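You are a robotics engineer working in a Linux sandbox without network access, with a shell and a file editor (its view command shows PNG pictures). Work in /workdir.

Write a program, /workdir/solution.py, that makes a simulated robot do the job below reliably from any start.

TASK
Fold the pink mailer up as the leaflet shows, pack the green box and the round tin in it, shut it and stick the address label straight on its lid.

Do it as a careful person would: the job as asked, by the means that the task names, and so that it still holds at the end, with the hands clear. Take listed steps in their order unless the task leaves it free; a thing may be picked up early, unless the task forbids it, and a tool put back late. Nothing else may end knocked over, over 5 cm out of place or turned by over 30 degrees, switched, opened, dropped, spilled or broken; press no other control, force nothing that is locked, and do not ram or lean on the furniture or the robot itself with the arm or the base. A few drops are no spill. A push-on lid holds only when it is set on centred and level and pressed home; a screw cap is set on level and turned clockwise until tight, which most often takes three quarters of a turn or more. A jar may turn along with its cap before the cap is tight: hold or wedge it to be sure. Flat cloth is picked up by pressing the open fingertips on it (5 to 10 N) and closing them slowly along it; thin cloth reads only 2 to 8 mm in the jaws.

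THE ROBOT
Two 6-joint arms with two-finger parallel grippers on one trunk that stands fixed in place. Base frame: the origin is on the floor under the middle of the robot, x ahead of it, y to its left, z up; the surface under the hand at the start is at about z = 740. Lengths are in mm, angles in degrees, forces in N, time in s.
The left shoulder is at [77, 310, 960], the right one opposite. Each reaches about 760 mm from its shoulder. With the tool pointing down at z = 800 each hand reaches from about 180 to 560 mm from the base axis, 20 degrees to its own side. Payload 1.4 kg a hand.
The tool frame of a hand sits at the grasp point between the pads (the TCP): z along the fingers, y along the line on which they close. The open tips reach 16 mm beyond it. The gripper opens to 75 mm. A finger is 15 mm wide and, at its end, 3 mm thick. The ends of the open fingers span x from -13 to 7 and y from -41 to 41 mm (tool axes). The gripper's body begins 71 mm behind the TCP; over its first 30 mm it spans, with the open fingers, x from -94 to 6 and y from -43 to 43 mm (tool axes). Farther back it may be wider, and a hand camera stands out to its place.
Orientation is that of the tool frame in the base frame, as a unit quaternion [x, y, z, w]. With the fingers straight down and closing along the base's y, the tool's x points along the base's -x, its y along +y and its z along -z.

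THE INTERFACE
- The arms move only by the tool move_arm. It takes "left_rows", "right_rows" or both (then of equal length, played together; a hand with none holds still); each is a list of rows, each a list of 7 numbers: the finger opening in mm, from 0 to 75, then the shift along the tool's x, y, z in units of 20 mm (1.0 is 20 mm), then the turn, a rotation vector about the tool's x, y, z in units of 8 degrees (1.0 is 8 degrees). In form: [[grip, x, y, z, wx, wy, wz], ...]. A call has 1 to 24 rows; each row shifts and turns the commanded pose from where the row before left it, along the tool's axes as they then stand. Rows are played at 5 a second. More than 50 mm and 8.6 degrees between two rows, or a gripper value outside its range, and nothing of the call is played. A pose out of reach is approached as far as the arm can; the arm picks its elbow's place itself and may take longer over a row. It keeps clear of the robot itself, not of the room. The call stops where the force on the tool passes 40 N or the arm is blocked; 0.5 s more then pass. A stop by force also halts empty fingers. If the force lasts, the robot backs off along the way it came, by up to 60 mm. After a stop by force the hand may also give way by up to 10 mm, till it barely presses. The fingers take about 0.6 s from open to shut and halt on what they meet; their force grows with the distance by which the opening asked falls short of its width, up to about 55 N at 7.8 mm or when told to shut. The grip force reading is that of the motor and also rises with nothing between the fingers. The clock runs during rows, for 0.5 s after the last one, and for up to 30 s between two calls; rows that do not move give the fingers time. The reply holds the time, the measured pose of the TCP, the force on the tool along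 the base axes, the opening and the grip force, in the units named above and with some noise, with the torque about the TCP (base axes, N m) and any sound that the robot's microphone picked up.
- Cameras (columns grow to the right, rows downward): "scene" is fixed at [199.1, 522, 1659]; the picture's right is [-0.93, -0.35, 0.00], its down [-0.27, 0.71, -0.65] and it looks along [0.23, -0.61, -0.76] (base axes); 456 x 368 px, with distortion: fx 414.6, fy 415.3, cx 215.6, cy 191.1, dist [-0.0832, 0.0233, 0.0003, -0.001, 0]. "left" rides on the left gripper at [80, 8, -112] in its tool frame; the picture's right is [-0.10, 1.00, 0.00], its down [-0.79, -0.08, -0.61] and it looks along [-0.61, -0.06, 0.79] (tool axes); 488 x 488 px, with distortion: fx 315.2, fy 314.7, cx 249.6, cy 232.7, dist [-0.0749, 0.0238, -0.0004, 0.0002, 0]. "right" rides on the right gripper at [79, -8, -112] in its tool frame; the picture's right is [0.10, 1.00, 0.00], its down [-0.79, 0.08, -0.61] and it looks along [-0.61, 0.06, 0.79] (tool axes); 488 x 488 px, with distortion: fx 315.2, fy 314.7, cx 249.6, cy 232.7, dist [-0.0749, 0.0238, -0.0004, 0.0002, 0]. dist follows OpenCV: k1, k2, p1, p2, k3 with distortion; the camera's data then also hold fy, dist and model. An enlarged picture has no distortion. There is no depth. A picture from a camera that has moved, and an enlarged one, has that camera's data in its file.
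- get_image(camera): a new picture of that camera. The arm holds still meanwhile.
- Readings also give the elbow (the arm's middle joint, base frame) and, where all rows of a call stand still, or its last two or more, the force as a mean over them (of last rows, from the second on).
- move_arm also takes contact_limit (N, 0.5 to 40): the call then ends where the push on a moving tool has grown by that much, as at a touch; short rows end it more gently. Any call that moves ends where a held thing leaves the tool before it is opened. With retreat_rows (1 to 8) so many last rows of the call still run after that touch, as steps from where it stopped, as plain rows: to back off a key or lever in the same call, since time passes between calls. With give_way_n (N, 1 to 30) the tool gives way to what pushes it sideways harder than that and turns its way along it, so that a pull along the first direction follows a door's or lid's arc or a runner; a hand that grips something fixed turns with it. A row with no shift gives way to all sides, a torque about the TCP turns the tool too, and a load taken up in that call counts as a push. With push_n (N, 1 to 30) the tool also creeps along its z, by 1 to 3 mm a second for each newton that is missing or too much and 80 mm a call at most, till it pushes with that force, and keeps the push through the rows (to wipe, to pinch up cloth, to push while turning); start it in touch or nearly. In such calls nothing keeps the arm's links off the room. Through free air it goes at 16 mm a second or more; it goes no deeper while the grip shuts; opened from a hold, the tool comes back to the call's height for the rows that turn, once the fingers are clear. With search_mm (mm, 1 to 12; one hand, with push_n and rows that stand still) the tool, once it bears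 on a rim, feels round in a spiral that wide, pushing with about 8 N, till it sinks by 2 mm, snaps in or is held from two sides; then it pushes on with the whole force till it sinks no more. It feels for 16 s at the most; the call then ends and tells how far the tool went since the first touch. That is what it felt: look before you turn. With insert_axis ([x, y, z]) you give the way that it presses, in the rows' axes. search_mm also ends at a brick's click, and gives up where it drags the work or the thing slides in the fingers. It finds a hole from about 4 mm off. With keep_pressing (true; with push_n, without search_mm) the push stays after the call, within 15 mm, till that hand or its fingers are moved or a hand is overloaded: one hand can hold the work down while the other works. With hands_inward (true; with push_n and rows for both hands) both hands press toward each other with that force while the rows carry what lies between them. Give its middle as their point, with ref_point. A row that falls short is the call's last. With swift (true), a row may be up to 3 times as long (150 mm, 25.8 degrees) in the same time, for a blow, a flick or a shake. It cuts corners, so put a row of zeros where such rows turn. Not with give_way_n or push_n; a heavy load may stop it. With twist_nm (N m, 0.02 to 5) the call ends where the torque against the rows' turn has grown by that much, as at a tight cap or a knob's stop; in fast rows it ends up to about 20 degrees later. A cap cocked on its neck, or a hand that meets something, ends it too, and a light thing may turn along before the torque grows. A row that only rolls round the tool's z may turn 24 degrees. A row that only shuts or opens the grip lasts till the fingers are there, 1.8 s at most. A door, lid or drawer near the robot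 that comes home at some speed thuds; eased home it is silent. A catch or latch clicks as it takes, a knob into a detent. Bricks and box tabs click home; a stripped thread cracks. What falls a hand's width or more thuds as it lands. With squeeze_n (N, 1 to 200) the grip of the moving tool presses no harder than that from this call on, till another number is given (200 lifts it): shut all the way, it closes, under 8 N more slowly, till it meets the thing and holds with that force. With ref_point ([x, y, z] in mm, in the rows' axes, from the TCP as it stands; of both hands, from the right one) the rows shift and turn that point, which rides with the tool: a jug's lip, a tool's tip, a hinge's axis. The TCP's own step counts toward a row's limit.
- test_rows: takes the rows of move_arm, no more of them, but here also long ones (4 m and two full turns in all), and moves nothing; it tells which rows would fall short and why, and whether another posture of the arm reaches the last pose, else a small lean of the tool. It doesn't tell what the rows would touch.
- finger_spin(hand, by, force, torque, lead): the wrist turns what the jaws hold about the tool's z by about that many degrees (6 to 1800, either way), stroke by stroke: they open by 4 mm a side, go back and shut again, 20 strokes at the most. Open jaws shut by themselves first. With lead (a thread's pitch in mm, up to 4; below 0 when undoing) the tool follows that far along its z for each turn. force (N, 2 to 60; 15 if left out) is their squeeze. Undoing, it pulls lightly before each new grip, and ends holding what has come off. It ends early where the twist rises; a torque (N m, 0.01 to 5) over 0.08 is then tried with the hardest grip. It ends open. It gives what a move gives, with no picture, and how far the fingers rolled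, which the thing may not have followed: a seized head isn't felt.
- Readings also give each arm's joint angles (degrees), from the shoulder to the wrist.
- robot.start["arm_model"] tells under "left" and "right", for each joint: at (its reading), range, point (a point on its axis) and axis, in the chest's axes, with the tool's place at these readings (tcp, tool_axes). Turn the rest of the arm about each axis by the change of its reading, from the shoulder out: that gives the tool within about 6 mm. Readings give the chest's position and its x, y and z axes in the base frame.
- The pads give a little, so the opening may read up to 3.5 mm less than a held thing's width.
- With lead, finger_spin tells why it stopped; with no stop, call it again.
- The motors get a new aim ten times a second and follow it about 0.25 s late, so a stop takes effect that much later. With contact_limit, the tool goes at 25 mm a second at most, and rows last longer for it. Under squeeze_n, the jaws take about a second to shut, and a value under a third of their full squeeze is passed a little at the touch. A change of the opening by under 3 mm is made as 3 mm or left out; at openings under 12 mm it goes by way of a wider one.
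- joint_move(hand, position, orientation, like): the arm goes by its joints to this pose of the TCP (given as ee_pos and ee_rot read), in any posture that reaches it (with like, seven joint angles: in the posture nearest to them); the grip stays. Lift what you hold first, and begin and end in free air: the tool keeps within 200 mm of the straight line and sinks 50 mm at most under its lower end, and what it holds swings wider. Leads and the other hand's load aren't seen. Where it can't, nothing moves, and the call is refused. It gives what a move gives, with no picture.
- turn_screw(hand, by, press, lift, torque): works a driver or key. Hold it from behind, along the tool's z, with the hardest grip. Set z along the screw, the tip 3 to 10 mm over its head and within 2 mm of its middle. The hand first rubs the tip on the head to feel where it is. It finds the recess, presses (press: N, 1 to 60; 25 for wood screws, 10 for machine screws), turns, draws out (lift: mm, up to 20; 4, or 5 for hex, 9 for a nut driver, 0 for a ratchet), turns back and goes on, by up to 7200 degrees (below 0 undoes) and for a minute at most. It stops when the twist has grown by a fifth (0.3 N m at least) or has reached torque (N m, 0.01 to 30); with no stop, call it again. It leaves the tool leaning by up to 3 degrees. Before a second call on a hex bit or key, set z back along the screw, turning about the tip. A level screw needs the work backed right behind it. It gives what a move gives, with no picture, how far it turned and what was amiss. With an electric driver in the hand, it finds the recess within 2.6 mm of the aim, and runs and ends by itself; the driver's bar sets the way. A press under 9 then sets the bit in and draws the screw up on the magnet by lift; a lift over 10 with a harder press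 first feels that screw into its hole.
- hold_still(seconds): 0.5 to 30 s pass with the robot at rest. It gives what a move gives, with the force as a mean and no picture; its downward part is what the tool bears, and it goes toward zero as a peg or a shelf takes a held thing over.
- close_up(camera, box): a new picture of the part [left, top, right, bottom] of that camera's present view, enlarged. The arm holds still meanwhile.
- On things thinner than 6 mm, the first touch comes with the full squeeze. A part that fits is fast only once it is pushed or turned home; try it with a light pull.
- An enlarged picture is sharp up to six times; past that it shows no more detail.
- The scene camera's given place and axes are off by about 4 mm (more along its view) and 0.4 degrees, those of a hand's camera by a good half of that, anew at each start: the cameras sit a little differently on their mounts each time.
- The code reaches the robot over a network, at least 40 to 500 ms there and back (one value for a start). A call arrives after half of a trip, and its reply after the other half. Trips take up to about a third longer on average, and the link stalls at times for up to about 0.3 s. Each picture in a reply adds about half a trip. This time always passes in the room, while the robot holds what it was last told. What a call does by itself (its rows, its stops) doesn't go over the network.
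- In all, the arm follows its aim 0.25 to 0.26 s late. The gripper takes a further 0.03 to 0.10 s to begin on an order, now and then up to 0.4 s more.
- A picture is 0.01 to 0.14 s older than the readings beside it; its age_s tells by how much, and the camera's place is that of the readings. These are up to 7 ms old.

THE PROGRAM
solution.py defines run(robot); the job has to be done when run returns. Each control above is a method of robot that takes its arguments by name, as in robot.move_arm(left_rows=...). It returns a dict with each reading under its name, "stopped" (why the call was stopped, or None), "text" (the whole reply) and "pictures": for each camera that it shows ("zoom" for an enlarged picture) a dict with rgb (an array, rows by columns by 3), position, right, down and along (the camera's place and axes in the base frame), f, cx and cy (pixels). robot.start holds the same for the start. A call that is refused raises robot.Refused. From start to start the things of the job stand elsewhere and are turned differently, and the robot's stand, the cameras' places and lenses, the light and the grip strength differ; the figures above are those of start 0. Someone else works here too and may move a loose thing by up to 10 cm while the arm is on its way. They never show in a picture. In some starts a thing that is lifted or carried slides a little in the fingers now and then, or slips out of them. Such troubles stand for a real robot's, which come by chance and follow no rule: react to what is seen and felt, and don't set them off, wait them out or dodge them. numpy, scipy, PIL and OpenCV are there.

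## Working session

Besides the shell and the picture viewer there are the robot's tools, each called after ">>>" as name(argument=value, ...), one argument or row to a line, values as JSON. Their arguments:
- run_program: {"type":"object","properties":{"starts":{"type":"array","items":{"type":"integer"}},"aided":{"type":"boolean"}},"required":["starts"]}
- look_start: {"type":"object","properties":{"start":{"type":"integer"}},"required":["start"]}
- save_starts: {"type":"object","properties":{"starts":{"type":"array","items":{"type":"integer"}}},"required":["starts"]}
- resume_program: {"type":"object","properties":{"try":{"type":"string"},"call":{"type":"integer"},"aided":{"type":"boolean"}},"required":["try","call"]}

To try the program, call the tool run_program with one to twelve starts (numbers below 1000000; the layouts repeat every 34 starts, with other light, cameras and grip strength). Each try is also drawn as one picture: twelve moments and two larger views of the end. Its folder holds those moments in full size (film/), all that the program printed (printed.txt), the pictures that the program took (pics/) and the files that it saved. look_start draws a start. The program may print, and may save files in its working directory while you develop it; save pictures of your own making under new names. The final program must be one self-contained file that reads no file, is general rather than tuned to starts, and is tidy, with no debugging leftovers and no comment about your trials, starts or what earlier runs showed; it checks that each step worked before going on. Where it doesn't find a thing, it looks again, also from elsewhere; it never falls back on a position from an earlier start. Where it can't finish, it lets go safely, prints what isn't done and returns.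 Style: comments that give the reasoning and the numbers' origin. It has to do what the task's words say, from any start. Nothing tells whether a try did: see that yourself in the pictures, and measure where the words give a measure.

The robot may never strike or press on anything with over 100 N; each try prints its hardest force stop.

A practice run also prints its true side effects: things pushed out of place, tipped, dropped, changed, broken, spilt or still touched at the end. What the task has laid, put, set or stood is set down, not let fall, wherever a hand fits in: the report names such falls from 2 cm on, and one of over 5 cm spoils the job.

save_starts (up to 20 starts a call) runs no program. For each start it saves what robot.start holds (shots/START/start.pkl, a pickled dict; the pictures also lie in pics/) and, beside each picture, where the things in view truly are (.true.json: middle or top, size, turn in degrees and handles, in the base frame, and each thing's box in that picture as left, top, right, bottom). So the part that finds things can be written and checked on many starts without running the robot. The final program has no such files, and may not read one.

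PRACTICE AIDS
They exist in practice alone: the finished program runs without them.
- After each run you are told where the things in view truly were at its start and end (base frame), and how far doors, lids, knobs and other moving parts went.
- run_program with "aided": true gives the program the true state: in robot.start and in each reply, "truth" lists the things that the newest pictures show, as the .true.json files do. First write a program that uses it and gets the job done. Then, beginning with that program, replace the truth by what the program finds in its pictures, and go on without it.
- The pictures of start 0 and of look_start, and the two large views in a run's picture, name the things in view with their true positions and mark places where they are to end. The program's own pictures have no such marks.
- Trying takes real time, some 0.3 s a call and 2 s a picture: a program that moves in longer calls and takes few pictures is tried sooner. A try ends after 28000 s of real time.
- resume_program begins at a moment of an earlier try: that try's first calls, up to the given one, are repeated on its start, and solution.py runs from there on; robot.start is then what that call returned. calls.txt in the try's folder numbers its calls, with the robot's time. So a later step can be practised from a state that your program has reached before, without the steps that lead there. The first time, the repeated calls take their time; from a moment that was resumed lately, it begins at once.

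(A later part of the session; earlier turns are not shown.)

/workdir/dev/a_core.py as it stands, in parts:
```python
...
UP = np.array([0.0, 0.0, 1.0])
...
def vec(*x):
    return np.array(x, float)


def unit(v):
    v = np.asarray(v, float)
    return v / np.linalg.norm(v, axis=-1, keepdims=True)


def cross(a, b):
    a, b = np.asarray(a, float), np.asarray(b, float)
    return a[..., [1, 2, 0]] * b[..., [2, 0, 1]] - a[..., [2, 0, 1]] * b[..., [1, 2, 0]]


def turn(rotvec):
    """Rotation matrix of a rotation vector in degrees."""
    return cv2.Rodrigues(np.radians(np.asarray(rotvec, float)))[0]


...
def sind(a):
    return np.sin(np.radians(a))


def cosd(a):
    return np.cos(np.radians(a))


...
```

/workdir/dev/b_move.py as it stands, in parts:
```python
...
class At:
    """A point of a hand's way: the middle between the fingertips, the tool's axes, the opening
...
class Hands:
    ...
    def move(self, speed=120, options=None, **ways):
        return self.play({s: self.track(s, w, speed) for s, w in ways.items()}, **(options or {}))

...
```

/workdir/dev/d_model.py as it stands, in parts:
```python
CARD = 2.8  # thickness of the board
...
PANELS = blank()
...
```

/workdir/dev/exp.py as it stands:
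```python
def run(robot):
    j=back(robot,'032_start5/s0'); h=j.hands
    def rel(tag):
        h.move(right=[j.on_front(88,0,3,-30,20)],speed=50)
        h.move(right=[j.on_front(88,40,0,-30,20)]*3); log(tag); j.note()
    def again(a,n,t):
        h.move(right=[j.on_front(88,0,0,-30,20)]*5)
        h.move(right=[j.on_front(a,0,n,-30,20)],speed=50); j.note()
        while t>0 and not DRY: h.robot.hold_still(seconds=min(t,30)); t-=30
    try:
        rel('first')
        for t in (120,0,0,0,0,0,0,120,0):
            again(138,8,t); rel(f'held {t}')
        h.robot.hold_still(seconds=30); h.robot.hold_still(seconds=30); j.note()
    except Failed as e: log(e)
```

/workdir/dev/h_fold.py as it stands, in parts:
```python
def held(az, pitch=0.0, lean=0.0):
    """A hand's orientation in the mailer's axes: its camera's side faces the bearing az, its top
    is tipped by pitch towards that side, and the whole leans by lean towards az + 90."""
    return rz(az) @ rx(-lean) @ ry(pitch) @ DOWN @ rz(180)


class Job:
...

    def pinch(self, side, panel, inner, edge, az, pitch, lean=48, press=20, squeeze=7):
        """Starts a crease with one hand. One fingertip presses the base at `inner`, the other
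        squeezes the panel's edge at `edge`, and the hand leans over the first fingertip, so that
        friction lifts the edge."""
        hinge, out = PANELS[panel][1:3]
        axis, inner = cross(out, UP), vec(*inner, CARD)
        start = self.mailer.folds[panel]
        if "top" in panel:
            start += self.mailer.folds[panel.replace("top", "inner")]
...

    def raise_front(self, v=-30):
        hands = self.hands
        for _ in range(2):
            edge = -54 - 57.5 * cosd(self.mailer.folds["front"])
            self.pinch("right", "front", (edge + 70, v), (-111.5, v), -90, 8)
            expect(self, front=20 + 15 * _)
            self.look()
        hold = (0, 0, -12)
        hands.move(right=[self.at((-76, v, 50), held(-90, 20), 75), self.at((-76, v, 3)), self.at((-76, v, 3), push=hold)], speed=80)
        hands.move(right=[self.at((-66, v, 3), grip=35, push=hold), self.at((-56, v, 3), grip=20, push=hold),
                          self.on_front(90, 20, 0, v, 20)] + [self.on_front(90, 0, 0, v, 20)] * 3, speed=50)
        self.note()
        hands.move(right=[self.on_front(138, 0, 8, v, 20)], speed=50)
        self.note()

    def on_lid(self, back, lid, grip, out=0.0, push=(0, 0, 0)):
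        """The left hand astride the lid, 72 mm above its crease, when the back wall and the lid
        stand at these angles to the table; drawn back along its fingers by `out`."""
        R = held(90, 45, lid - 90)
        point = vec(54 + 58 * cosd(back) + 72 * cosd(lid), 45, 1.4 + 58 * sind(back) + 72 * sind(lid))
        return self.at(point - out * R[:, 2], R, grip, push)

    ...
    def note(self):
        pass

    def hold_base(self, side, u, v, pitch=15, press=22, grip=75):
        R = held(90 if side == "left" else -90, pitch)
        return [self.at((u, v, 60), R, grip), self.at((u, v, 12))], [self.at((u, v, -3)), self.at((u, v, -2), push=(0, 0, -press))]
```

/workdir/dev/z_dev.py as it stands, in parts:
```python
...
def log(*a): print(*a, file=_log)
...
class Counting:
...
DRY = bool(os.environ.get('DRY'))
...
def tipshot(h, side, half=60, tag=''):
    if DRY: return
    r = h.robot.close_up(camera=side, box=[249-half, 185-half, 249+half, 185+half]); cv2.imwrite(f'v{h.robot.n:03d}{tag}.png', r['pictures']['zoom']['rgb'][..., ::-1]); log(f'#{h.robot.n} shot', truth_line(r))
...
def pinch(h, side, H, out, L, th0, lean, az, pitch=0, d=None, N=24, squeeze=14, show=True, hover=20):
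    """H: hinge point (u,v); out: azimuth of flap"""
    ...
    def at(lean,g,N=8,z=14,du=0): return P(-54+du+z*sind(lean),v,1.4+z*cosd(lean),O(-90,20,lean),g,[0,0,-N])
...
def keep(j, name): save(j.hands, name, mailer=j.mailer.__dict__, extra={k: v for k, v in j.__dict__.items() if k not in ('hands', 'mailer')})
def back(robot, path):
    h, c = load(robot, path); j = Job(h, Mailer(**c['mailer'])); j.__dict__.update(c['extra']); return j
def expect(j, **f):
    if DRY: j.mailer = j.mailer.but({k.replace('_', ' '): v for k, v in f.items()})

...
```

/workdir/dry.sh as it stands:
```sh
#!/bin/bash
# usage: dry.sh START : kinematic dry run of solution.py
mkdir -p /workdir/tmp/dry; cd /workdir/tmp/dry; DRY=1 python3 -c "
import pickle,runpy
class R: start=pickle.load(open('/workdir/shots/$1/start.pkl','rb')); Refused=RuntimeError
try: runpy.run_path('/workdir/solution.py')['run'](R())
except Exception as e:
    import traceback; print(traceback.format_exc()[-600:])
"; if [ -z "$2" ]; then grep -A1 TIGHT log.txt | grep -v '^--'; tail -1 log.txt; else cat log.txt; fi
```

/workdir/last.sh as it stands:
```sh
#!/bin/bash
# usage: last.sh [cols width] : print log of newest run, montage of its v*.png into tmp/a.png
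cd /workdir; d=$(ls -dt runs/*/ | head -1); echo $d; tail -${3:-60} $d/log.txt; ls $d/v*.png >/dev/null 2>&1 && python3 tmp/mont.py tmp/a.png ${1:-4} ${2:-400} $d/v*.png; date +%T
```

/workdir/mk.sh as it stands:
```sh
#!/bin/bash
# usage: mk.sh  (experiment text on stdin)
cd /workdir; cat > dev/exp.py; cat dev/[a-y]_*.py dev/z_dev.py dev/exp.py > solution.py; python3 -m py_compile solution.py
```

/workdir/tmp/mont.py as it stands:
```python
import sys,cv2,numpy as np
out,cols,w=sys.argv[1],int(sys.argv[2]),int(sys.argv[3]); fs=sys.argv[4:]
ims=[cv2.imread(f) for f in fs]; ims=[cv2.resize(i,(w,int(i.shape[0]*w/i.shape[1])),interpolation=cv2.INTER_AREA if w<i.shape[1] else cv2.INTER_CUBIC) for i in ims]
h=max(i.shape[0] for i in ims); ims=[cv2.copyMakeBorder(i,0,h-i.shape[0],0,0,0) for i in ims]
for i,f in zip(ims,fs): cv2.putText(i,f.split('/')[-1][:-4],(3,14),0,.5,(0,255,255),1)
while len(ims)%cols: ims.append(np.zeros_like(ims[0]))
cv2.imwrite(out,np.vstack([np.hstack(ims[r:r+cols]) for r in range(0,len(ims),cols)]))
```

```bash
cd /workdir && cat > tmp/lib.py <<'E'
def w_(a): return vec(cosd(a), 0, sind(a))
def lid(j,B,L,g,v=62,push=(0,0,0),off=0,plane=None,shift=(0,0,0),out=0,M=0):
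    R=held(90,45,(L if plane is None else plane)-90); n=vec(sind(L),0,-cosd(L))
    c=vec(54,v,1.4)+58*w_(B); tip=c+62*w_(L)+n*off
    return j.at(tip+shift-out*R[:,2],R,g,push,cross(vec(54,20,0)-tip,push)+vec(0,-M,0))
def wait(h,t):
    if not DRY: h.reply=h.robot.hold_still(seconds=t)
def fr(j,th,s,lean,g,N,v=-55,gap=0,p=25):
    R=held(-90,p,lean); up=vec(sind(lean),0,cosd(lean)); y=vec(cosd(lean),0,-sind(lean))
    H=vec(-54,v,1.4); w=vec(-cosd(th),0,sind(th)); n=vec(sind(th),0,cosd(th))
    tip=H+57.5*w-1.4*n-s*up if th<90+lean else H+(57.5-s)*w-1.4*n
    d=unit(y+np.clip((n@up)/(n@y),-.8,.8)*up); push=N*d/(d@n)
    return j.at(tip+y*(g/2-gap),R,g,push,cross(-y*g/2,push))
E
cat tmp/lib.py - <<'E' | ./mk.sh
def run(robot):
    j=back(robot,'034_start5/s0'); h=j.hands
    sh=(35,20,0)
    h.move(left=[lid(j,90,90,0,shift=(0,0,2)),lid(j,90,90,0,shift=(35,20,2)),lid(j,90,90,0,push=(0,0,-9),M=130,shift=sh)],speed=80); j.note()
    h.move(left=[lid(j,B,B,0,push=(0,0,-9),M=130+(B-90)*4,shift=sh) for B in (100,110,120,130,140)],speed=80); j.note()
    wait(h,14); j.note()
    h.move(left=[lid(j,B,B,0,push=(0,0,-(B-70)/7),M=(B-80)*3,shift=sh) for B in (125,110,95)]+[lid(j,85,85,0,shift=(25,20,0))],speed=80)
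    h.move(left=[lid(j,85,85,50,shift=(25,20,0))]*3+[lid(j,85,85,50,shift=(25,20,0),out=100)]); expect(j,back=79); 
    if DRY: j.mailer.origin+=[20,20,0]
    j.look(); keep(j,'s0')
    a,b=j.hold_base('left',10,66,pitch=42,grip=50)
    h.move(left=[j.at((10,200,170),held(90,42),50),j.at((10,110,110))]+a,right=[j.at((-79,-65,90),held(-90,10),75)]); h.move(left=b,speed=40); j.note()
    j.pinch('right','front',(-41.5,-60),(-111.5,-60),-90,12,lean=34); expect(j,front=13); j.look(); keep(j,'s1')
    F0=j.mailer.folds['front']; s0=57.5*sind(F0)
    w=fr(j,F0,s0,-12,50,0,gap=7)
    h.move(right=[At(w.tip+[0,0,45],w.R,50),At(w.tip+[0,0,10])]); h.move(right=[At(w.tip-[0,0,4]),At(w.tip-[0,0,2])],speed=40)
    def P_(t): return fr(j,t,np.interp(t,[F0,40,90],[s0+1,16,15]),np.interp(t,[30,80,135],[-12,0,10]),np.interp(t,[40,90],[50,30]),np.interp(t,[F0,50,90,135],[1.5,4.5,5.5,7]))
    for lo,hi in ((F0,36),(40,56),(60,76),(80,101),(105,141)):
        ts=np.arange(lo,hi,5.); h.move(right=[P_(t) for t in ts],speed=60); log('cmd',ts[-1]); j.note(front=ts[-1])
    wait(h,14); j.note()
    h.move(right=[P_(t) for t in (125,110)]+[fr(j,t,15,0,30,0) for t in (95,80,70)],speed=60)
    h.move(right=[At(h.goal['right'].tip+[0,0,50])]); expect(j,front=79); j.look(); keep(j,'s2')
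E
./dry.sh 5 all | cut -c1-200 | grep -v "^#"
```

```text
    TIGHT body 6 arms 99 real 253
SAVED s0 call 35
    NEAR L left back ear:1 
    NEAR L left back ear:1 
    NEAR R lid:-32 tuck:-26 
SAVED s1 call 42
cmd 33.0
    NEAR L left back ear:1 
cmd 55.0
    NEAR L left back ear:1 
cmd 75.0
    NEAR L left back ear:1 
cmd 100.0
    NEAR L left back ear:1 
cmd 140.0
    NEAR L front:1 left front ear:-5 left back ear:1 
    NEAR R tuck:-27 
    NEAR L front:1 left front ear:-5 left back ear:1 
    NEAR R tuck:-27 
SAVED s2 call 51
```

```bash
cd /workdir && sed -i 's/v=-55,gap=0,p=25/v=-35,gap=0,p=35/' tmp/lib.py dev/exp.py && sed -i "s/hold_base('left',10,66,pitch=42,grip=50)/hold_base('left',22,58,pitch=42,grip=38)/; s/j.at((10,200,170),held(90,42),50),j.at((10,110,110))/j.at((22,200,170),held(90,42),38),j.at((22,110,110))/; s/At(w.tip-\[0,0,4\]),At(w.tip-\[0,0,2\])/At(w.tip-[0,0,1]),At(w.tip+[0,0,1])/" dev/exp.py && cp dev/exp.py tmp/e.py && ./mk.sh < tmp/e.py && ./dry.sh 5 all | cut -c1-200 | grep -v "^#"
```

```text
    TIGHT body 6 arms 99 real 253
SAVED s0 call 35
    TIGHT body 81 arms 7 real 31
    NEAR L back:2 lid:3 left back ear:-4 left wing:1 
    TIGHT body 42 arms 54 real 23
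    NEAR L back:2 lid:3 left back ear:-4 left wing:1 
    NEAR R lid:-32 tuck:-26 
    TIGHT body 26 arms 55 real 23
SAVED s1 call 42
cmd 33.0
    NEAR L back:2 lid:3 left back ear:-4 left wing:1 
cmd 55.0
    NEAR L back:2 lid:3 left back ear:-4 left wing:1 
cmd 75.0
    NEAR L back:2 lid:3 left back ear:-4 left wing:1 
cmd 100.0
    NEAR L back:2 lid:3 left back ear:-4 left wing:1 
cmd 140.0
    NEAR L front:-0 back:2 lid:3 left front ear:-1 left back ear:-4 left wing:1 
    NEAR R tuck:-23 
    NEAR L front:-0 back:2 lid:3 left front ear:-1 left back ear:-4 left wing:1 
    NEAR R tuck:-23 
SAVED s2 call 51
```

>>> resume_program(
  try="runs/034_start5",
  call=31,
  aided=true,
)

```text
start 5: the program ran to its end; ended at 133 s after 36 calls; force stops 0; side effects: mo mailer is still touched; picture: runs/039_start5/film.png
truly, at the start (base frame, mm): pink mailer middle [338.0, -79.0, 741.0], turned -88.0 degrees; green box middle [502.0, 187.0, 749.0], turned -137.0 degrees; pink mailer inside top [342.0, -79.0, 743.0], turned -88.0 degrees; round tin middle [325.0, 218.0, 748.0], turned -100.0 degrees; address label middle [443.0, -295.0, 815.0], turned -103.0 degrees; pink mailer left front ear middle [252.0, 26.0, 741.0], turned to -0.0 degrees (shut 90.0, open 0.0); pink mailer left wall top middle [332.0, 70.0, 741.0], turned to 0.0 degrees (shut 90.0, open 0.0); pink mailer left inner wall middle [331.0, 102.0, 741.0], turned to 0.0 degrees (shut 90.0, open 0.0); pink mailer left outer wall middle [333.0, 38.0, 741.0], turned to -0.0 degrees (shut 90.0, open 0.0); pink mailer right front ear middle [260.0, -191.0, 741.0], turned to -0.0 degrees (shut 90.0, open 0.0); pink mailer right outer wall middle [342.0, -197.0, 741.0], turned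 to -0.0 degrees (shut 90.0, open 0.0); pink mailer front wall middle [255.0, -82.0, 741.0], turned to 0.0 degrees (shut 90.0, open 0.0); pink mailer right wall top middle [343.0, -229.0, 741.0], turned to 0.0 degrees (shut 90.0, open 0.0); pink mailer left back ear middle [415.0, 32.0, 741.0], turned to 0.0 degrees (shut 90.0, open 0.0); pink mailer right inner wall middle [344.0, -261.0, 741.0], turned to 0.0 degrees (shut 90.0, open 0.0); pink mailer right back ear middle [423.0, -185.0, 741.0], turned to 0.0 degrees (shut 90.0, open 0.0)
truly, at the end (base frame, mm): pink mailer middle [357.0, -80.0, 741.0], turned -93.0 degrees; green box middle [502.0, 187.0, 749.0], turned -137.0 degrees; pink mailer inside top [361.0, -81.0, 743.0], turned -93.0 degrees; round tin middle [325.0, 218.0, 748.0], turned -100.0 degrees; address label middle [443.0, -295.0, 815.0], turned -103.0 degrees; pink mailer left back ear middle [426.0, 25.0, 767.0], turned to 4.3 degrees (shut 90.0, open 0.0); pink mailer left outer wall middle [362.0, 37.0, 742.0], turned to 0.5 degrees (shut 90.0, open 0.0); pink mailer back wall middle [423.0, -84.0, 768.0], turned to 64.6 degrees (shut 90.0, open 0.0); pink mailer left wall top middle [364.0, 69.0, 742.0], turned to 1.0 degrees (shut 90.0, open 0.0); pink mailer front wall middle [274.0, -76.0, 742.0], turned to -0.0 degrees (shut 90.0, open 0.0); pink mailer left front ear middle [280.0, 32.0, 742.0], turned to 1.3 degrees (shut 90.0, open 0.0); pink mailer left inner wall middle [366.0, 101.0, 743.0], turned to 0.5 degrees (shut 90.0, open 0.0); pink mailer left lid wing middle [462.0, 13.0, 842.0], turned to 4.3 degrees (shut 90.0, open 0.0); pink mailer right front ear middle [270.0, -185.0, 742.0], turned to 0.3 degrees (shut 90.0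, open 0.0); pink mailer lid middle [458.0, -85.0, 841.0], turned to 0.1 degrees (shut 90.0, open 0.0); pink mailer right outer wall middle [351.0, -198.0, 742.0], turned to 0.1 degrees (shut 90.0, open 0.0)
truly, parts that move: pink mailer left front ear turns from 90 (shut) to 0 (open) degrees: -0 at the start, -0 to 1.4 on the way, 1.3 at the end; pink mailer left wall top turns from 90 (shut) to 0 (open) degrees: 0 at the start, 0 to 1.2 on the way, 1 at the end; pink mailer left inner wall turns from 90 (shut) to 0 (open) degrees: 0 at the start, 0 to 0.5 on the way, 0.5 at the end; pink mailer left outer wall turns from 90 (shut) to 0 (open) degrees: -0 at the start, -0.9 to 2.5 on the way, 0.5 at the end; pink mailer right front ear turns from 90 (shut) to 0 (open) degrees: -0 at the start, -0 to 0.4 on the way, 0.3 at the end; pink mailer right outer wall turns from 90 (shut) to 0 (open) degrees: -0 at the start, -0 to 0.4 on the way, 0.1 at the end; pink mailer front wall turns from 90 (shut) to 0 (open) degrees: 0 at the start, 0 to 1.2 on the way, -0 at the end; pink mailer right wall top turns from 90 (shut) to 0 (open) degrees: 0 at the start, 0 to 0 on the way, -0 at the end
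```

```bash
cd /workdir && ./last.sh 4 400 200 | cut -c1-150
```

```text
runs/039_start5/
#32 53.5 L at [ 82.8  90.1 110.2] d [ -6.2   8.1 -11.2] r [2.9 1.4 0.7] F [ 3.1 -2.   8.1] w 2.1 g 51.3 
#33   >> M[351.0, -80.0, 744.0] 5.0 tilt 2 Lw=-2 lid=15 Lbe=9 tuck=-1 B=73 Lo=2 Lt=1
    NEAR L left wing:-1 
    TIGHT body 6 arms 99 real 253
#34 56.3 L at [-2.3 81.2 84.3] d [ 0.7 -0.8  5.8] r [-0.7  1.1 -0.2] F [-3.   2.2 13.3] w 2.2 g 51.1 
#35   >> M[343.0, -77.0, 742.0] -3.0 tilt 0 Lw=5 lid=31 Lbe=8 Lo=-1 tuck=-1 Lfe=1 Lt=1 B=110 F=1
    NEAR L lid:1 tuck:-2 left wing:-3 
#37   >> M[354.0, -78.0, 741.0] -3.0 tilt 0 Lw=2 Lfe=1 lid=4 Lbe=-1 Lt=1 tuck=-1 F=1 B=136
    NEAR L lid:3 tuck:0 left wing:-3 
#38 74.1 L at [ 92.   84.4 118.7] d [ 2.6  2.4 -2.2] r [0.6 0.8 0.4] F [-5.8  1.9 -0.4] w 2.1 g 51.1 
#39 76.7 L at [ 98.7 154.9 186.3] d [ 3.1  2.2 -5.1] r [0.5 1.8 0.4] F [ 5.  -1.7 -0.8] w 50.1 g 0.0 
#40   >> M[356.0, -80.0, 741.0] -2.0 tilt 0 Lw=6 tuck=-1 Lbe=4 lid=2 Rbe=-1
SAVED s0 call 40
#41 80.3 L at [23.8 58.9 16.3] d [1.8 0.9 4.3] r [-0.6  0.9  0.2] F [-4.2  2.8  2.8] w 38.4 g 0.1 
#41 80.3 R at [-81.2 -65.6  89.5] d [-2.2 -0.6 -0.5] r [ 0.1 -0.3  0.3] F [-0.4  0.1 -0.2] w 75.0 g 0.0 
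#42 83.2 L at [20.  61.5 -0.1] d [-2.   3.5  1.9] r [0.3 1.6 0.2] F [ 0.2  0.4 21.4] w 38.2 g 0.0 
#43   >> M[357.0, -80.0, 741.0] -3.0 tilt 0 Lbe=4 B=72 Lt=1 Lw=4 Lfe=1 F=1 lid=1
#44 84.7 R at [-75.7 -59.1  13.2] d [3.3 0.9 2.4] r [-0.2 -0.7  0.3] F [-0.5 -0.7  1.4] w 75.0 g 0.0 
#45 87.4 R at [-81.  -59.3  -0.7] d [-2.   0.7  1.5] r [0.1 0.6 0.1] F [ 2.8  0.4 19.8] w 74.6 g 0.0 
#46 93.6 R at [-82.2 -59.4  -0.6] d [-3.2  0.6  1.6] r [-0.   0.6  0.1] F [-2.7 -0.4 20.6] w 64.4 g 5.6 
#47 96.4 R at [-60.5 -59.9  10.4] d [ 8.5  0.1 -9. ] r [-0.2 -3.   1.1] F [ 1.2 -0.2 14.7] w 38.4 g 0.1 
#48   >> M[357.0, -80.0, 741.0] -3.0 tilt 0 Lbe=4 B=65 Lt=1 Lfe=1 Lw=4
    NEAR R lid:-4 tuck:-2 
#49 100.6 R at [-70.  -58.8  57.9] d [-1.   1.2 -2.1] r [-0.3  0.1  0.4] F [-0.6  0.6 -3.6] w 75.0 g 0.0 
#50   >> M[357.0, -80.0, 741.0] -3.0 tilt 0 Lbe=4 B=65 Lt=1 Lfe=1 Lw=4
SAVED s1 call 50
#51 102.6 R at [-91.1 -34.2  14.2] d [2.8 0.8 0.4] r [-0.1 -0.7  0.2] F [ 0.  -0.7  3.2] w 50.1 g 0.0 
#52 103.8 R at [-91.6 -33.7   7.9] d [2.3 1.3 3.1] r [ 0.2 -0.8  0.3] F [-3.2 -4.2  8.6] w 50.1 g 0.0 
#53 106.1 R at [-51.3 -22.   38. ] d [23.4 13.  14. ] r [ 2.5 -5.4 -0.3] F [-1.9  2.  -5. ] w 50.1 g 0.1 
cmd 35.0
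#54   >> M[357.0, -80.0, 741.0] -3.0 tilt 0 Lbe=4 B=65 Lt=1 Lfe=1 Lw=4
#55 107.8 R at [-30.3 -20.4  51.6] d [34.3 14.6 17.2] r [ 2.8 -8.  -0.6] F [-2.7  1.4 -3.3] w 44.1 g 0.1 
cmd 55.0
#56   >> M[357.0, -80.0, 741.0] -3.0 tilt 0 Lbe=4 B=65 Lt=1 Lfe=1 Lw=4
#57 109.9 R at [ -9.2 -22.   59.7] d [42.7 13.  18. ] r [ 2.3 -9.7 -0.8] F [-1.1 -0.7  0.3] w 35.1 g 0.0 
cmd 75.0
#58   >> M[357.0, -80.0, 741.0] -3.0 tilt 0 Lbe=4 B=65 Lt=1 Lfe=1 Lw=4 Rbe=-1
#59 112.2 R at [ 13.7 -25.8  56. ] d [46.7  9.2 13.4] r [  1.3 -10.8  -0.6] F [-1.5 -0.5  0.6] w 29.1 g 0.2 
cmd 100.0
#60   >> M[357.0, -80.0, 741.0] -3.0 tilt 0 Lbe=4 B=65 Lt=1 Rbe=-1 Lfe=1 Lw=4
#61 114.6 R at [ 27.8 -36.3  23.5] d [35.4 -1.3 -3.7] r [-1.5 -8.4 -0. ] F [-1.3 -0.5 -0.4] w 29.1 g 0.1 
cmd 140.0
#62   >> M[357.0, -80.0, 741.0] -3.0 tilt 0 Lbe=4 B=65 Rbe=-1 Lt=1 Lfe=1
#64   >> M[357.0, -80.0, 741.0] -3.0 tilt 0 Lbe=4 B=65 Rbe=-1 Lt=1 Lfe=1
#65 131.8 R at [-58.7 -34.   39.5] d [ 1.3  1.  -0.4] r [-0.5  0.   0.5] F [ 0.6 -0.1 -1.3] w 29.1 g 0.1 
#66 133.0 R at [-61.  -34.6  86. ] d [-1.   0.4 -3.9] r [-0.3 -0.   0.5] F [ 1.3 -0.3 -2. ] w 29.1 g 0.0 
#67   >> M[357.0, -80.0, 741.0] -3.0 tilt 0 Lbe=4 B=65 Lt=1 Lfe=1 Lw=4
SAVED s2 call 67
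14:37:27
```

```bash
cd /workdir && cat tmp/lib.py - <<'E' | ./mk.sh
def stick(j,th,lean,C,lift,v=-60,p=6,gap=0,dz=0):
    R=held(-90,p,lean); w=vec(-cosd(th),0,sind(th)); n=vec(sind(th),0,cosd(th))
    tip=vec(-54,v,1.4)+(57.5+2.3+gap)*w-1.4*n
    return j.at(tip+[0,0,dz],R,0,-C*w+lift*n)
def run(robot):
    j=back(robot,'039_start5/s1'); h=j.hands
    for off,C in ((4,8),(14,8)):
        F0=j.mailer.folds['front']
        if F0>6: break
        h.move(right=[stick(j,0,off,0,0,gap=5,dz=40),stick(j,0,off,0,0,gap=5,dz=8)]); h.move(right=[stick(j,0,off,0,0,gap=5,dz=-3),stick(j,0,off,0,-3,gap=5,dz=-2)],speed=40)
        h.move(right=[stick(j,0,off,C+3,-4,dz=-2),stick(j,0,off,C+3,-4,dz=-2),stick(j,0,off,C,-1)],speed=30); tipshot(h,'right')
        for ts in ((2,5,8),(12,16,20),(24,28)):
            h.move(right=[stick(j,t,t+off,C,0.5+t*.09) for t in ts],speed=40); log('cmd',ts[-1]); j.note()
        h.move(right=[stick(j,28,28+off,0,0,gap=4),stick(j,28,10,0,0,gap=14)],speed=60); j.look()
    keep(j,'s0')
E
./dry.sh 5 all | cut -c1-200 | grep -v "^#"
```

```text
cmd 8
    TIGHT body 99 arms 39 real 25
cmd 20
    TIGHT body 99 arms 39 real 18
cmd 28
    TIGHT body 53 arms 43 real 19
    TIGHT body 57 arms 41 real 22
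    TIGHT body 69 arms 27 real 21
    TIGHT body 99 arms 33 real 20
cmd 8
    TIGHT body 99 arms 36 real 18
cmd 20
    TIGHT body 99 arms 39 real 15
cmd 28
    TIGHT body 53 arms 42 real 15
SAVED s0 call 64
```

>>> resume_program(
  try="runs/039_start5",
  call=50,
  aided=true,
)

```text
start 5: the program ran to its end; ended at 124 s after 24 calls; force stops 0; side effects: mo mailer is still touched; picture: runs/040_start5/film.png
truly, at the start (base frame, mm): pink mailer middle [338.0, -79.0, 741.0], turned -88.0 degrees; green box middle [502.0, 187.0, 749.0], turned -137.0 degrees; pink mailer inside top [342.0, -79.0, 743.0], turned -88.0 degrees; round tin middle [325.0, 218.0, 748.0], turned -100.0 degrees; address label middle [443.0, -295.0, 815.0], turned -103.0 degrees; pink mailer left front ear middle [252.0, 26.0, 741.0], turned to -0.0 degrees (shut 90.0, open 0.0); pink mailer left wall top middle [332.0, 70.0, 741.0], turned to 0.0 degrees (shut 90.0, open 0.0); pink mailer left inner wall middle [331.0, 102.0, 741.0], turned to 0.0 degrees (shut 90.0, open 0.0); pink mailer left outer wall middle [333.0, 38.0, 741.0], turned to -0.0 degrees (shut 90.0, open 0.0); pink mailer right front ear middle [260.0, -191.0, 741.0], turned to -0.0 degrees (shut 90.0, open 0.0); pink mailer right outer wall middle [342.0, -197.0, 741.0], turned to -0.0 degrees (shut 90.0, open 0.0); pink mailer front wall middle [255.0, -82.0, 741.0], turned to 0.0 degrees (shut 90.0, open 0.0); pink mailer right wall top middle [343.0, -229.0, 741.0], turned to 0.0 degrees (shut 90.0, open 0.0); pink mailer left back ear middle [415.0, 32.0, 741.0], turned to 0.0 degrees (shut 90.0, open 0.0); pink mailer right inner wall middle [344.0, -261.0, 741.0], turned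 to 0.0 degrees (shut 90.0, open 0.0); pink mailer right back ear middle [423.0, -185.0, 741.0], turned to 0.0 degrees (shut 90.0, open 0.0)
truly, at the end (base frame, mm): pink mailer middle [369.0, -81.0, 741.0], turned -87.0 degrees; green box middle [502.0, 187.0, 749.0], turned -137.0 degrees; pink mailer inside top [373.0, -80.0, 743.0], turned -87.0 degrees; address label middle [443.0, -295.0, 815.0], turned -103.0 degrees; pink mailer left back ear middle [427.0, 32.0, 767.0], turned to 4.3 degrees (shut 90.0, open 0.0); pink mailer left outer wall middle [362.0, 37.0, 742.0], turned to 0.4 degrees (shut 90.0, open 0.0); pink mailer back wall middle [435.0, -77.0, 768.0], turned to 65.0 degrees (shut 90.0, open 0.0); pink mailer right front ear middle [294.0, -194.0, 742.0], turned to 0.3 degrees (shut 90.0, open 0.0); pink mailer front wall middle [287.0, -86.0, 742.0], turned to 0.6 degrees (shut 90.0, open 0.0); pink mailer left wall top middle [360.0, 69.0, 742.0], turned to 0.9 degrees (shut 90.0, open 0.0); pink mailer left front ear middle [281.0, 23.0, 742.0], turned to 1.4 degrees (shut 90.0, open 0.0); pink mailer left inner wall middle [358.0, 101.0, 743.0], turned to 0.4 degrees (shut 90.0, open 0.0); pink mailer left lid wing middle [463.0, 23.0, 843.0], turned to 4.3 degrees (shut 90.0, open 0.0); pink mailer lid middle [470.0, -75.0, 842.0], turned to 0.1 degrees (shut 90.0, open 0.0); pink mailer right outer wall middle [376.0, -198.0, 742.0], turned to 0.1 degrees (shut 90.0, open 0.0); pink mailer right wall top middle [378.0, -230.0, 742.0], turned to 0.0 degrees (shut 90.0, open 0.0)
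truly, parts that move: pink mailer left front ear turns from 90 (shut) to 0 (open) degrees: -0 at the start, -0 to 1.4 on the way, 1.4 at the end; pink mailer left wall top turns from 90 (shut) to 0 (open) degrees: 0 at the start, 0 to 1.2 on the way, 0.9 at the end; pink mailer left inner wall turns from 90 (shut) to 0 (open) degrees: 0 at the start, 0 to 0.5 on the way, 0.4 at the end; pink mailer left outer wall turns from 90 (shut) to 0 (open) degrees: -0 at the start, -0.9 to 2.5 on the way, 0.4 at the end; pink mailer right front ear turns from 90 (shut) to 0 (open) degrees: -0 at the start, -0 to 0.4 on the way, 0.3 at the end; pink mailer right outer wall turns from 90 (shut) to 0 (open) degrees: -0 at the start, -0 to 0.3 on the way, 0.1 at the end; pink mailer front wall turns from 90 (shut) to 0 (open) degrees: 0 at the start, 0 to 7.3 on the way, 0.6 at the end; pink mailer right wall top turns from 90 (shut) to 0 (open) degrees: 0 at the start, 0 to 0 on the way, 0 at the end
```

```bash
cd /workdir && ./last.sh 4 400 200 | cut -c1-150
```

```text
runs/040_start5/
#51 102.4 R at [-115.4  -57.7    9.9] d [3.4 2.3 1.9] r [ 0.4 -0.3  0.4] F [0.3 0.2 2.9] 
#52 103.8 R at [-116.2  -57.8   -0.8] d [2.6 2.2 1.2] r [ 0.3 -0.3  0.5] F [-0.6  0.6  5.7] 
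#53 106.0 R at [-101.3  -64.4    0.2] d [12.5 -4.4  0.2] r [-1.6 -3.2  0.5] F [-4.   0.2 -1. ] 
#54 shot M[362.0, -81.0, 741.0] 0.0 tilt 0 Lbe=4 B=65 Lt=1 Lfe=1 Lw=4
#55 107.5 R at [-100.2  -65.3    7. ] d [13.2 -5.3 -1.3] r [-1.6 -3.6  0.8] F [-7.2 -4.5 -0.1] 
cmd 8
#56   >> M[363.0, -81.0, 741.0] 0.0 tilt 0 Lbe=4 F=7 B=65 Lt=1 Lfe=1 Lw=4
    TIGHT body 99 arms 39 real 25
#57 108.8 R at [-56.4 -43.   15.4] d [54.3 17.  -5.1] r [  3.2 -12.    2.3] F [-3.4 -1.9 -0.2] 
cmd 20
#58   >> M[364.0, -81.0, 741.0] 1.0 tilt 0 Lbe=4 B=65 Lt=1 Lfe=1 Lw=4
    TIGHT body 99 arms 39 real 19
#59 110.0 R at [-52.1 -45.   15.6] d [ 55.4  15.  -12.6] r [  3.5 -12.8   2.7] F [-3.8 -1.1 -0.5] 
cmd 28
#60   >> M[364.0, -81.0, 741.0] 1.0 tilt 0 Lbe=4 B=65 Lt=1 Lfe=1 Lw=4
    TIGHT body 53 arms 43 real 19
#61 112.4 R at [-118.9  -58.9   34. ] d [ 0.9  1.1 -0.8] r [-0.2  0.1  0.5] F [ 4.6  3.4 -1.8] 
#62   >> M[364.0, -81.0, 741.0] 1.0 tilt 0 Lbe=4 B=65 Lt=1 Lfe=1 Lw=4
#63 113.8 R at [-117.   -57.8    8.8] d [1.8 2.2 0.8] r [-0.1 -0.7 -0. ] F [-0.4  0.2  2.9] 
    TIGHT body 64 arms 45 real 24
#64 115.2 R at [-116.6  -57.6   -0.9] d [2.2 2.4 1.1] r [-0.2 -0.6  0.1] F [-2.2 -0.3  4.5] 
    TIGHT body 76 arms 32 real 25
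#65 117.4 R at [-104.4  -63.4   -0.9] d [ 9.4 -3.4 -0.9] r [-1.2 -2.3  0.5] F [-4.9 -1.3  3.4] 
#66 shot M[367.0, -81.0, 741.0] 2.0 tilt 0 Lbe=4 B=65 Lt=1 Lfe=1 Lw=4
    TIGHT body 99 arms 38 real 23
#67 118.8 R at [-57.5 -41.    9.2] d [55.9 19.   0.9] r [  3.5 -11.3   1.1] F [-1.4 -0.2  1. ] 
cmd 8
#68   >> M[369.0, -81.0, 741.0] 3.0 tilt 0 Lbe=4 B=65 Lt=1 Lfe=1 Lw=4
    TIGHT body 99 arms 40 real 19
#69 120.2 R at [-51.9 -44.6   8. ] d [ 58.8  15.4 -12.5] r [  4.1 -13.2   2.6] F [-3.  -1.7  1. ] 
cmd 20
#70   >> M[369.0, -81.0, 741.0] 3.0 tilt 0 Lbe=4 B=65 Lt=1 Lfe=1 Lw=4
    TIGHT body 99 arms 43 real 17
#71 121.4 R at [-53. -48.   9.] d [ 54.5  12.  -19.3] r [  4.2 -12.9   2.8] F [-3.9 -1.6  1.3] 
cmd 28
#72   >> M[369.0, -81.0, 741.0] 3.0 tilt 0 Lbe=4 B=65 Lt=1 Lfe=1 Lw=4
    NEAR R lid:-3 tuck:1 
    TIGHT body 62 arms 46 real 17
#73 124.0 R at [-120.1  -59.6   33.9] d [-0.3  0.4 -0.9] r [-0.3  0.1  0.1] F [ 0.8 -1.7 -2. ] 
#74   >> M[369.0, -81.0, 741.0] 3.0 tilt 0 Lbe=4 B=65 Lt=1 Lfe=1 Lw=4
SAVED s0 call 74
14:42:55
```

```bash
cd /workdir && python3 - <<'E'
s=open('dev/h_fold.py').read()
a=s.index('    def pinch('); b=s.index('    def raise_front')
new='''    def pinch(self, side, panel, edge, bearing, az, pitch, lean=48, press=16, squeeze=5, shove=3, dwell=0):
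        """Starts a crease with one hand. One fingertip presses the board inside the crease, the other
        squeezes the panel's edge (at `edge`, from the bearing `bearing`), and the hand leans over the
        first fingertip, so that friction lifts the edge. Tells whether the edge stayed in the jaws."""
        hands = self.hands
        hinge, out = PANELS[panel][1:3]
        axis, across = cross(out, UP), vec(cosd(bearing), sind(bearing), 0)
        start = self.mailer.folds[panel]
        if "top" in panel:
            start += self.mailer.folds[panel.replace("top", "inner")]
            hinge = hinge + 3.4 * out

        def rim(angle):
            return hinge + turn(axis * angle) @ (vec(*edge, CARD / 2) - hinge)

        inner = vec(*rim(start)[:2], CARD) - 74.5 * across
        x = cross(UP, across)
        x *= np.sign(x @ [cosd(az), sind(az), 0])
        level = held(np.degrees(np.arctan2(x[1], x[0])), pitch)
        upright = turn(axis * -2) @ level
        above = rim(start)[2] - 0.3  # how far up the outer finger the edge lies
        middle = inner + 37.5 * across - [0, 0, 4]
        land = middle + 5 * across
        hands.move(**{side: [self.at(land + [0, 0, above + 30], turn(axis * -3) @ level, 75), self.at(land + [0, 0, 12])]},
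                   options=dict(squeeze_n=200))
        slide = self.at(middle, push=-7 * across - 5 * UP)
        hold = -press * UP - shove * across
        down = self.at(middle, upright, 75, hold, cross(-25 * across, -press * UP))
        hands.move(**{side: [self.at(land - [0, 0, 2]), self.at(land, push=-5 * UP), slide, slide]}, speed=40)
        hands.move(**{side: [down]})
        hands.move(**{side: [At(down.tip, down.R, 45, down.push, down.twist)] * 2}, options=dict(squeeze_n=squeeze))
        way = []
        for angle in np.arange(start + 2, 135, 4.0):
            span = rim(angle) - inner
            flat = np.hypot(span @ out, span[2])
            tilt = np.degrees(np.arctan2(span[2], span @ out) - np.arcsin((above - 1.2) / flat))
            if tilt > lean:
                break
            Q = turn(axis * tilt)
            width = span @ (Q @ across)
            middle = inner + Q @ across * width / 2
            lift = 2 * turn(axis * angle) @ UP
            way.append(self.at(middle - [0, 0, 2], Q @ upright, 30, hold, cross(inner - middle, hold) + cross(span, lift)))
        hands.move(**{side: way + [way[-1]] * int(5 * dwell)}, speed=40)
        self.note()
        caught = hands.width(side) > width - 14
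        # Lean back the same way and let the card spring back between the fingers.
        width = hands.goal[side].grip = hands.width(side)
        back = [At(w.tip, w.R, width + (75 - width) * f, w.push, w.twist) for w, f in zip(way[::-2], np.linspace(0, 1, len(way[::-2])))]
        hands.move(**{side: back + [down, self.at(land + [0, 0, 6]), self.at((*land[:2], 60))]}, options=dict(squeeze_n=200))
        return caught

'''
open('dev/h_fold.py','w').write(s[:a]+new+s[s.index('    def on_lid'):])
E
cat tmp/lib.py - <<'E' | ./mk.sh
def run(robot):
    j=back(robot,'039_start5/s1'); h=j.hands
    for k in range(2):
        ok=j.pinch('right','front',(-111.5,-68),180,-90,14,lean=32,dwell=2); expect(j,front=13); j.look(); log('caught',ok)
        if ok: break
    keep(j,'s0')
    if not ok: return
    F0=j.mailer.folds['front']; s0=57.5*sind(F0)
    w=fr(j,F0,s0,-12,50,0,gap=7)
    h.move(right=[At(w.tip+[0,0,45],w.R,50),At(w.tip+[0,0,10])]); h.move(right=[At(w.tip-[0,0,1]),At(w.tip+[0,0,1])],speed=40)
    def P_(t): return fr(j,t,np.interp(t,[F0,40,90],[s0+1,16,15]),np.interp(t,[30,80,135],[-12,0,10]),np.interp(t,[40,90],[50,30]),np.interp(t,[F0,50,90,135],[1.5,4,5,6]))
    for lo,hi in ((F0,36),(40,56),(60,76),(80,101),(105,141)):
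        ts=np.arange(lo,hi,5.); h.move(right=[P_(t) for t in ts],speed=60); log('cmd',ts[-1]); j.note(front=ts[-1])
    wait(h,12); j.note()
    h.move(right=[P_(t) for t in (125,110)]+[fr(j,t,15,0,30,0) for t in (95,80,70)],speed=60)
    h.move(right=[At(h.goal['right'].tip+[0,0,50])]); expect(j,front=79); j.look(); keep(j,'s1')
E
./dry.sh 5 all | cut -c1-200 | grep -v "^#"|head
```

```text
caught True
SAVED s0 call 56
cmd 33.0
cmd 55.0
cmd 75.0
cmd 100.0
cmd 140.0
    NEAR L front:-5 left front ear:-3 
    NEAR L front:-5 left front ear:-3 
SAVED s1 call 65
```

>>> resume_program(
  try="runs/039_start5",
  call=50,
  aided=true,
)

```text
start 5: the program ran to its end; ended at 170 s after 33 calls; force stops 0; side effects: mo mailer is still touched; picture: runs/041_start5/film.png
truly, at the start (base frame, mm): pink mailer middle [338.0, -79.0, 741.0], turned -88.0 degrees; green box middle [502.0, 187.0, 749.0], turned -137.0 degrees; pink mailer inside top [342.0, -79.0, 743.0], turned -88.0 degrees; round tin middle [325.0, 218.0, 748.0], turned -100.0 degrees; address label middle [443.0, -295.0, 815.0], turned -103.0 degrees; pink mailer left front ear middle [252.0, 26.0, 741.0], turned to -0.0 degrees (shut 90.0, open 0.0); pink mailer left wall top middle [332.0, 70.0, 741.0], turned to 0.0 degrees (shut 90.0, open 0.0); pink mailer left inner wall middle [331.0, 102.0, 741.0], turned to 0.0 degrees (shut 90.0, open 0.0); pink mailer left outer wall middle [333.0, 38.0, 741.0], turned to -0.0 degrees (shut 90.0, open 0.0); pink mailer right front ear middle [260.0, -191.0, 741.0], turned to -0.0 degrees (shut 90.0, open 0.0); pink mailer right outer wall middle [342.0, -197.0, 741.0], turned to -0.0 degrees (shut 90.0, open 0.0); pink mailer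 front wall middle [255.0, -82.0, 741.0], turned to 0.0 degrees (shut 90.0, open 0.0); pink mailer right wall top middle [343.0, -229.0, 741.0], turned to 0.0 degrees (shut 90.0, open 0.0); pink mailer left back ear middle [415.0, 32.0, 741.0], turned to 0.0 degrees (shut 90.0, open 0.0); pink mailer right inner wall middle [344.0, -261.0, 741.0], turned to 0.0 degrees (shut 90.0, open 0.0); pink mailer right back ear middle [423.0, -185.0, 741.0], turned to 0.0 degrees (shut 90.0, open 0.0)
truly, at the end (base frame, mm): pink mailer middle [358.0, -81.0, 741.0], turned -92.0 degrees; green box middle [502.0, 187.0, 749.0], turned -137.0 degrees; pink mailer inside top [362.0, -81.0, 743.0], turned -92.0 degrees; round tin middle [325.0, 218.0, 748.0], turned -100.0 degrees; address label middle [443.0, -295.0, 815.0], turned -103.0 degrees; pink mailer left back ear middle [426.0, 25.0, 767.0], turned to 4.3 degrees (shut 90.0, open 0.0); pink mailer left outer wall middle [363.0, 37.0, 741.0], turned to 0.0 degrees (shut 90.0, open 0.0); pink mailer back wall middle [424.0, -83.0, 768.0], turned to 64.6 degrees (shut 90.0, open 0.0); pink mailer front wall middle [300.0, -78.0, 770.0], turned to 81.1 degrees (shut 90.0, open 0.0); pink mailer left wall top middle [364.0, 69.0, 742.0], turned to 1.0 degrees (shut 90.0, open 0.0); pink mailer left front ear middle [303.0, 30.0, 769.0], turned to -1.3 degrees (shut 90.0, open 0.0); pink mailer right front ear middle [295.0, -187.0, 769.0], turned to -1.3 degrees (shut 90.0, open 0.0); pink mailer left inner wall middle [365.0, 101.0, 742.0], turned to 0.4 degrees (shut 90.0, open 0.0); pink mailer left lid wing middle [462.0, 14.0, 843.0], turned to 4.3 degrees (shut 90.0, open 0.0); pink mailer lid middle [459.0, -85.0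, 841.0], turned to 0.1 degrees (shut 90.0, open 0.0); pink mailer right outer wall middle [353.0, -198.0, 742.0], turned to 0.0 degrees (shut 90.0, open 0.0)
truly, parts that move: pink mailer left front ear turns from 90 (shut) to 0 (open) degrees: -0 at the start, -3.8 to 1.3 on the way, -1.3 at the end; pink mailer left wall top turns from 90 (shut) to 0 (open) degrees: 0 at the start, 0 to 1 on the way, 1 at the end; pink mailer left inner wall turns from 90 (shut) to 0 (open) degrees: 0 at the start, 0 to 0.5 on the way, 0.4 at the end; pink mailer left outer wall turns from 90 (shut) to 0 (open) degrees: -0 at the start, -0 to 0.6 on the way, 0 at the end; pink mailer right front ear turns from 90 (shut) to 0 (open) degrees: -0 at the start, -3.8 to 0.3 on the way, -1.3 at the end; pink mailer right outer wall turns from 90 (shut) to 0 (open) degrees: -0 at the start, -0 to 0.3 on the way, 0 at the end; pink mailer front wall turns from 90 (shut) to 0 (open) degrees: 0 at the start, 0 to 136.5 on the way, 81.1 at the end; pink mailer right wall top turns from 90 (shut) to 0 (open) degrees: 0 at the start, 0 to 0 on the way, -0 at the end
```

```bash
cd /workdir && ./last.sh 4 400 200 | cut -c1-150
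```

```text
runs/041_start5/
#51 102.0 R at [-77.6 -65.1  13.4] d [1.9 2.9 2.6] r [-0.1 -0.5  0.6] F [0.2 0.4 3.1] w 75.0 g 0.1 
#52 104.2 R at [-73.6 -68.4   2. ] d [ 0.9 -0.4  3.2] r [-0.3 -0.3 -0.1] F [-8.2 -0.7  8.5] w 75.0 g 0.3 
#53 105.8 R at [-77.6 -66.5   0.1] d [-3.1  1.5  1.3] r [ 0.1  0.8 -0.3] F [-2.8  0.6 18.1] w 74.8 g 0.1 
#54 111.7 R at [-76.6 -66.8   0.2] d [-2.1  1.2  1.4] r [-0.2  0.5 -0.1] F [-5.5 -0.4 19.2] w 68.2 g 5.9 
#55 116.5 R at [-53.4 -67.3   8.2] d [ 13.5   0.7 -11.1] r [ 0.  -3.5  1. ] F [-0.4  1.3 10.7] w 29.1 g 0.0 
#56   >> M[357.0, -80.0, 741.0] -3.0 tilt 0 Lbe=4 F=3 B=65 Lt=1 Lfe=1 Lw=4
    NEAR R lid:2 tuck:2 
#57 120.7 R at [-79.6 -66.5  56.8] d [-0.1  1.5 -3.2] r [-0.  -0.2  0.5] F [ 0.1 -0.1 -2.1] w 74.8 g 0.0 
#58   >> M[357.0, -80.0, 741.0] -3.0 tilt 0 Lbe=4 B=65 Lt=1 F=3 Lfe=1 Lw=4
caught False
#59 122.1 R at [-76.9 -66.1  11.2] d [2.5 1.9 0.4] r [ 0.4 -0.5  0.3] F [-0.1  0.3  1.4] w 74.8 g 0.1 
#60 124.3 R at [-72.7 -68.9   2.1] d [ 1.8 -0.9  3.3] r [-0.6 -0.4 -0.1] F [-8.  -1.   9.4] w 75.0 g 1.4 
#61 125.9 R at [-76.7 -67.3   0.5] d [-2.2  0.7  1.7] r [ 0.1  0.4 -0.3] F [-2.8 -2.  18.5] w 74.8 g 0.0 
#62 131.7 R at [-76.3 -67.    0.5] d [-1.9  1.   1.7] r [ 0.2  0.4 -0.3] F [-3.  -0.9 19.1] w 72.5 g 4.0 
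#63 136.6 R at [-68.6 -68.   16.6] d [-2.   0.  -2.6] r [-0.6 -0.1  0.5] F [-4.4 -0.  14. ] w 61.8 g 4.8 
#64   >> M[357.0, -81.0, 741.0] -3.0 tilt 0 Lbe=4 F=38 B=65 Lt=1 Lfe=1 Lw=4
#65 140.8 R at [-78.9 -65.7  58.2] d [ 0.5  2.3 -1.8] r [ 0.  -0.2  0.4] F [-0.  -1.2 -2.1] w 74.6 g 0.0 
#66   >> M[357.0, -81.0, 741.0] -3.0 tilt 0 Lbe=4 B=65 Lt=1 F=16 Lfe=1 Lw=4
caught True
SAVED s0 call 66
#67 142.8 R at [-86.1 -32.9  14.1] d [2.7 2.1 0. ] r [-0.1 -0.4  0.2] F [1.  0.1 4. ] w 49.7 g 0.0 
#68 144.1 R at [-86.7 -32.8   7.7] d [2.1 2.2 2.5] r [ 0.2 -0.6  0.2] F [-0.9 -3.   9.6] w 49.7 g 0.1 
#69 145.5 R at [-76.7 -32.9  17.5] d [-0.5  2.1 -1.5] r [0.1 0.  0.5] F [-3.7 -0.7 -5.5] w 49.9 g 1.2 
cmd 31.0
#70   >> M[357.0, -81.0, 741.0] -3.0 tilt 0 F=26 Lbe=4 B=65 Lt=1 Lfe=1 Lw=4
#71 147.1 R at [-66.2 -33.1  32.5] d [-1.6  1.9 -1.9] r [ 0.1 -0.3  0.4] F [-3.1  3.3 -4.7] w 44.6 g 1.6 
cmd 55.0
#72   >> M[357.0, -81.0, 741.0] -2.0 tilt 0 F=47 Lbe=4 B=65 Lt=1 Lfe=1 Lw=4
#73 149.1 R at [-43.2 -32.3  45.7] d [8.7 2.7 4. ] r [ 0.3 -2.1  0.1] F [-4.6 -1.2  0.9] w 35.8 g 1.1 
cmd 75.0
#74   >> M[358.0, -81.0, 741.0] -2.0 tilt 0 F=79 Lbe=4 B=65 Lt=1 Lfe=1 Lw=4
#75 150.9 R at [-23.9 -32.7  44. ] d [9.1 2.3 1.4] r [-0.2 -2.4 -0. ] F [-8.1 -1.9  0. ] w 30.3 g 1.8 
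cmd 100.0
#76   >> M[358.0, -81.0, 741.0] -2.0 tilt 0 F=106 Lbe=4 Lfe=1 B=65 Lt=1 Lw=4 Rbe=-1
#77 153.3 R at [ -4.4 -32.9  30.2] d [3.2 2.1 3. ] r [-0.1 -1.1  0.1] F [-3.7 -0.3  5.4] w 30.4 g 2.2 
cmd 140.0
#78   >> M[358.0, -81.0, 741.0] -2.0 tilt 0 F=136 Lbe=4 Lfe=-3 Rfe=-3 B=65 Lt=1 Rbe=-1 Lw=4
    NEAR L front:-2 left front ear:-2 
#80   >> M[358.0, -81.0, 741.0] -2.0 tilt 0 F=136 Lbe=4 Lfe=-4 Rfe=-4 B=65 Lt=1 Rbe=-1 Lw=4
    NEAR L front:-2 left front ear:-2 
#81 168.5 R at [-59.4 -33.5  39.1] d [ 0.6  1.5 -0.8] r [-0.2  0.3  0.5] F [ 2.9  1.7 -1.1] w 29.9 g 0.2 
#82 169.7 R at [-59.3 -33.6  87.8] d [ 0.7  1.4 -2.2] r [ 0.  -0.   0.5] F [-0.4  1.  -2. ] w 29.9 g 0.1 
#83   >> M[358.0, -81.0, 741.0] -2.0 tilt 0 Lbe=4 B=65 F=81 Lt=1 Lfe=-1 Rfe=-1 Lw=4
SAVED s1 call 83
14:46:38
```

```bash
cd /workdir && cat >> tmp/lib.py <<'E'
def ear(j,side,wall,e,F,gap=0,r=38,pitch=48,hz=10):
    s=1 if side=='left' else -1; k=1 if wall=='back' else -1; th=j.mailer.folds[wall]
    w=vec(k*cosd(th),0,sind(th)); n=vec(-k*sind(th),0,cosd(th)); v=vec(0,s,0)
    d=v*cosd(e)+n*sind(e); m=-v*sind(e)+n*cosd(e)
    c=vec(54*k,85*s,1.4)+hz*w+r*d
    lean=np.interp(e,[0,70],[10 if k<0 else -5,0])*k*-s
    off=1.4+gap+np.interp(e,[0,45,90],[2.5,5,5])
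    return j.at(c-m*off,held(90*s,pitch,lean),0,F*m*[1,1,0])
E
cat tmp/lib.py - <<'E' | ./mk.sh
def run(robot):
    j=back(robot,'041_start5/s1'); h=j.hands
    for wall in ('front','back'):
        n='right '+wall+' ear'
        w=ear(j,'right',wall,0,0,gap=9); out=j.mailer.R@vec(0,-45,25)
        h.move(right=[At(w.tip+out+[0,0,50],w.R,0),At(w.tip+out),w]); j.note()
        for es in ((0,15,30,45),(60,75,90),(105,120,135,145)):
            h.move(right=[ear(j,'right',wall,e,np.interp(e,[0,40,135],[0.5,1.5,2.5])) for e in es],speed=60); log('cmd',es[-1]); j.note(**{n:min(es[-1],135)})
        wait(h,10)
        h.move(right=[ear(j,'right',wall,e,0) for e in (120,100,80,65)]+[j.at((0,-165,45))],speed=80); expect(j,**{n:78}); j.look(); keep(j,wall)
E
./dry.sh 5 all | cut -c1-200 
```

```text
#84 r [ -68.3 -123.     9.3] q [  2.  16. 160. -11.  47. -88.]
#85 r [ -33.5 -116.4   14.7] q [  3.  21. 145.   3.  46. -87.]
cmd 45
#86 r [-18.  -91.4  17.2] q [  8.  23. 139.   5.  45. -79.]
cmd 90
#87 r [-28.8 -57.5  15.5] q [ 16.  23. 143.  -3.  47. -67.]
cmd 145
#88 r [   0. -165.   45.] q [  -8.   23.  129.   33.   47. -102.]
SAVED front call 88
#89 r [  69.9 -123.     4.9] q [  0.  36. 120.  15.  46. -90.]
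#90 r [  38.1 -116.4   20. ] q [  2.  30. 126.  19.  45. -88.]
cmd 45
#91 r [ 24.  -91.4  26.7] q [  7.  27. 128.  14.  45. -81.]
cmd 90
#92 r [ 33.9 -57.5  22. ] q [ 12.  29. 125.   5.  47. -73.]
cmd 145
#93 r [   0. -165.   45.] q [  -8.   23.  129.   34.   47. -102.]
SAVED back call 93
```

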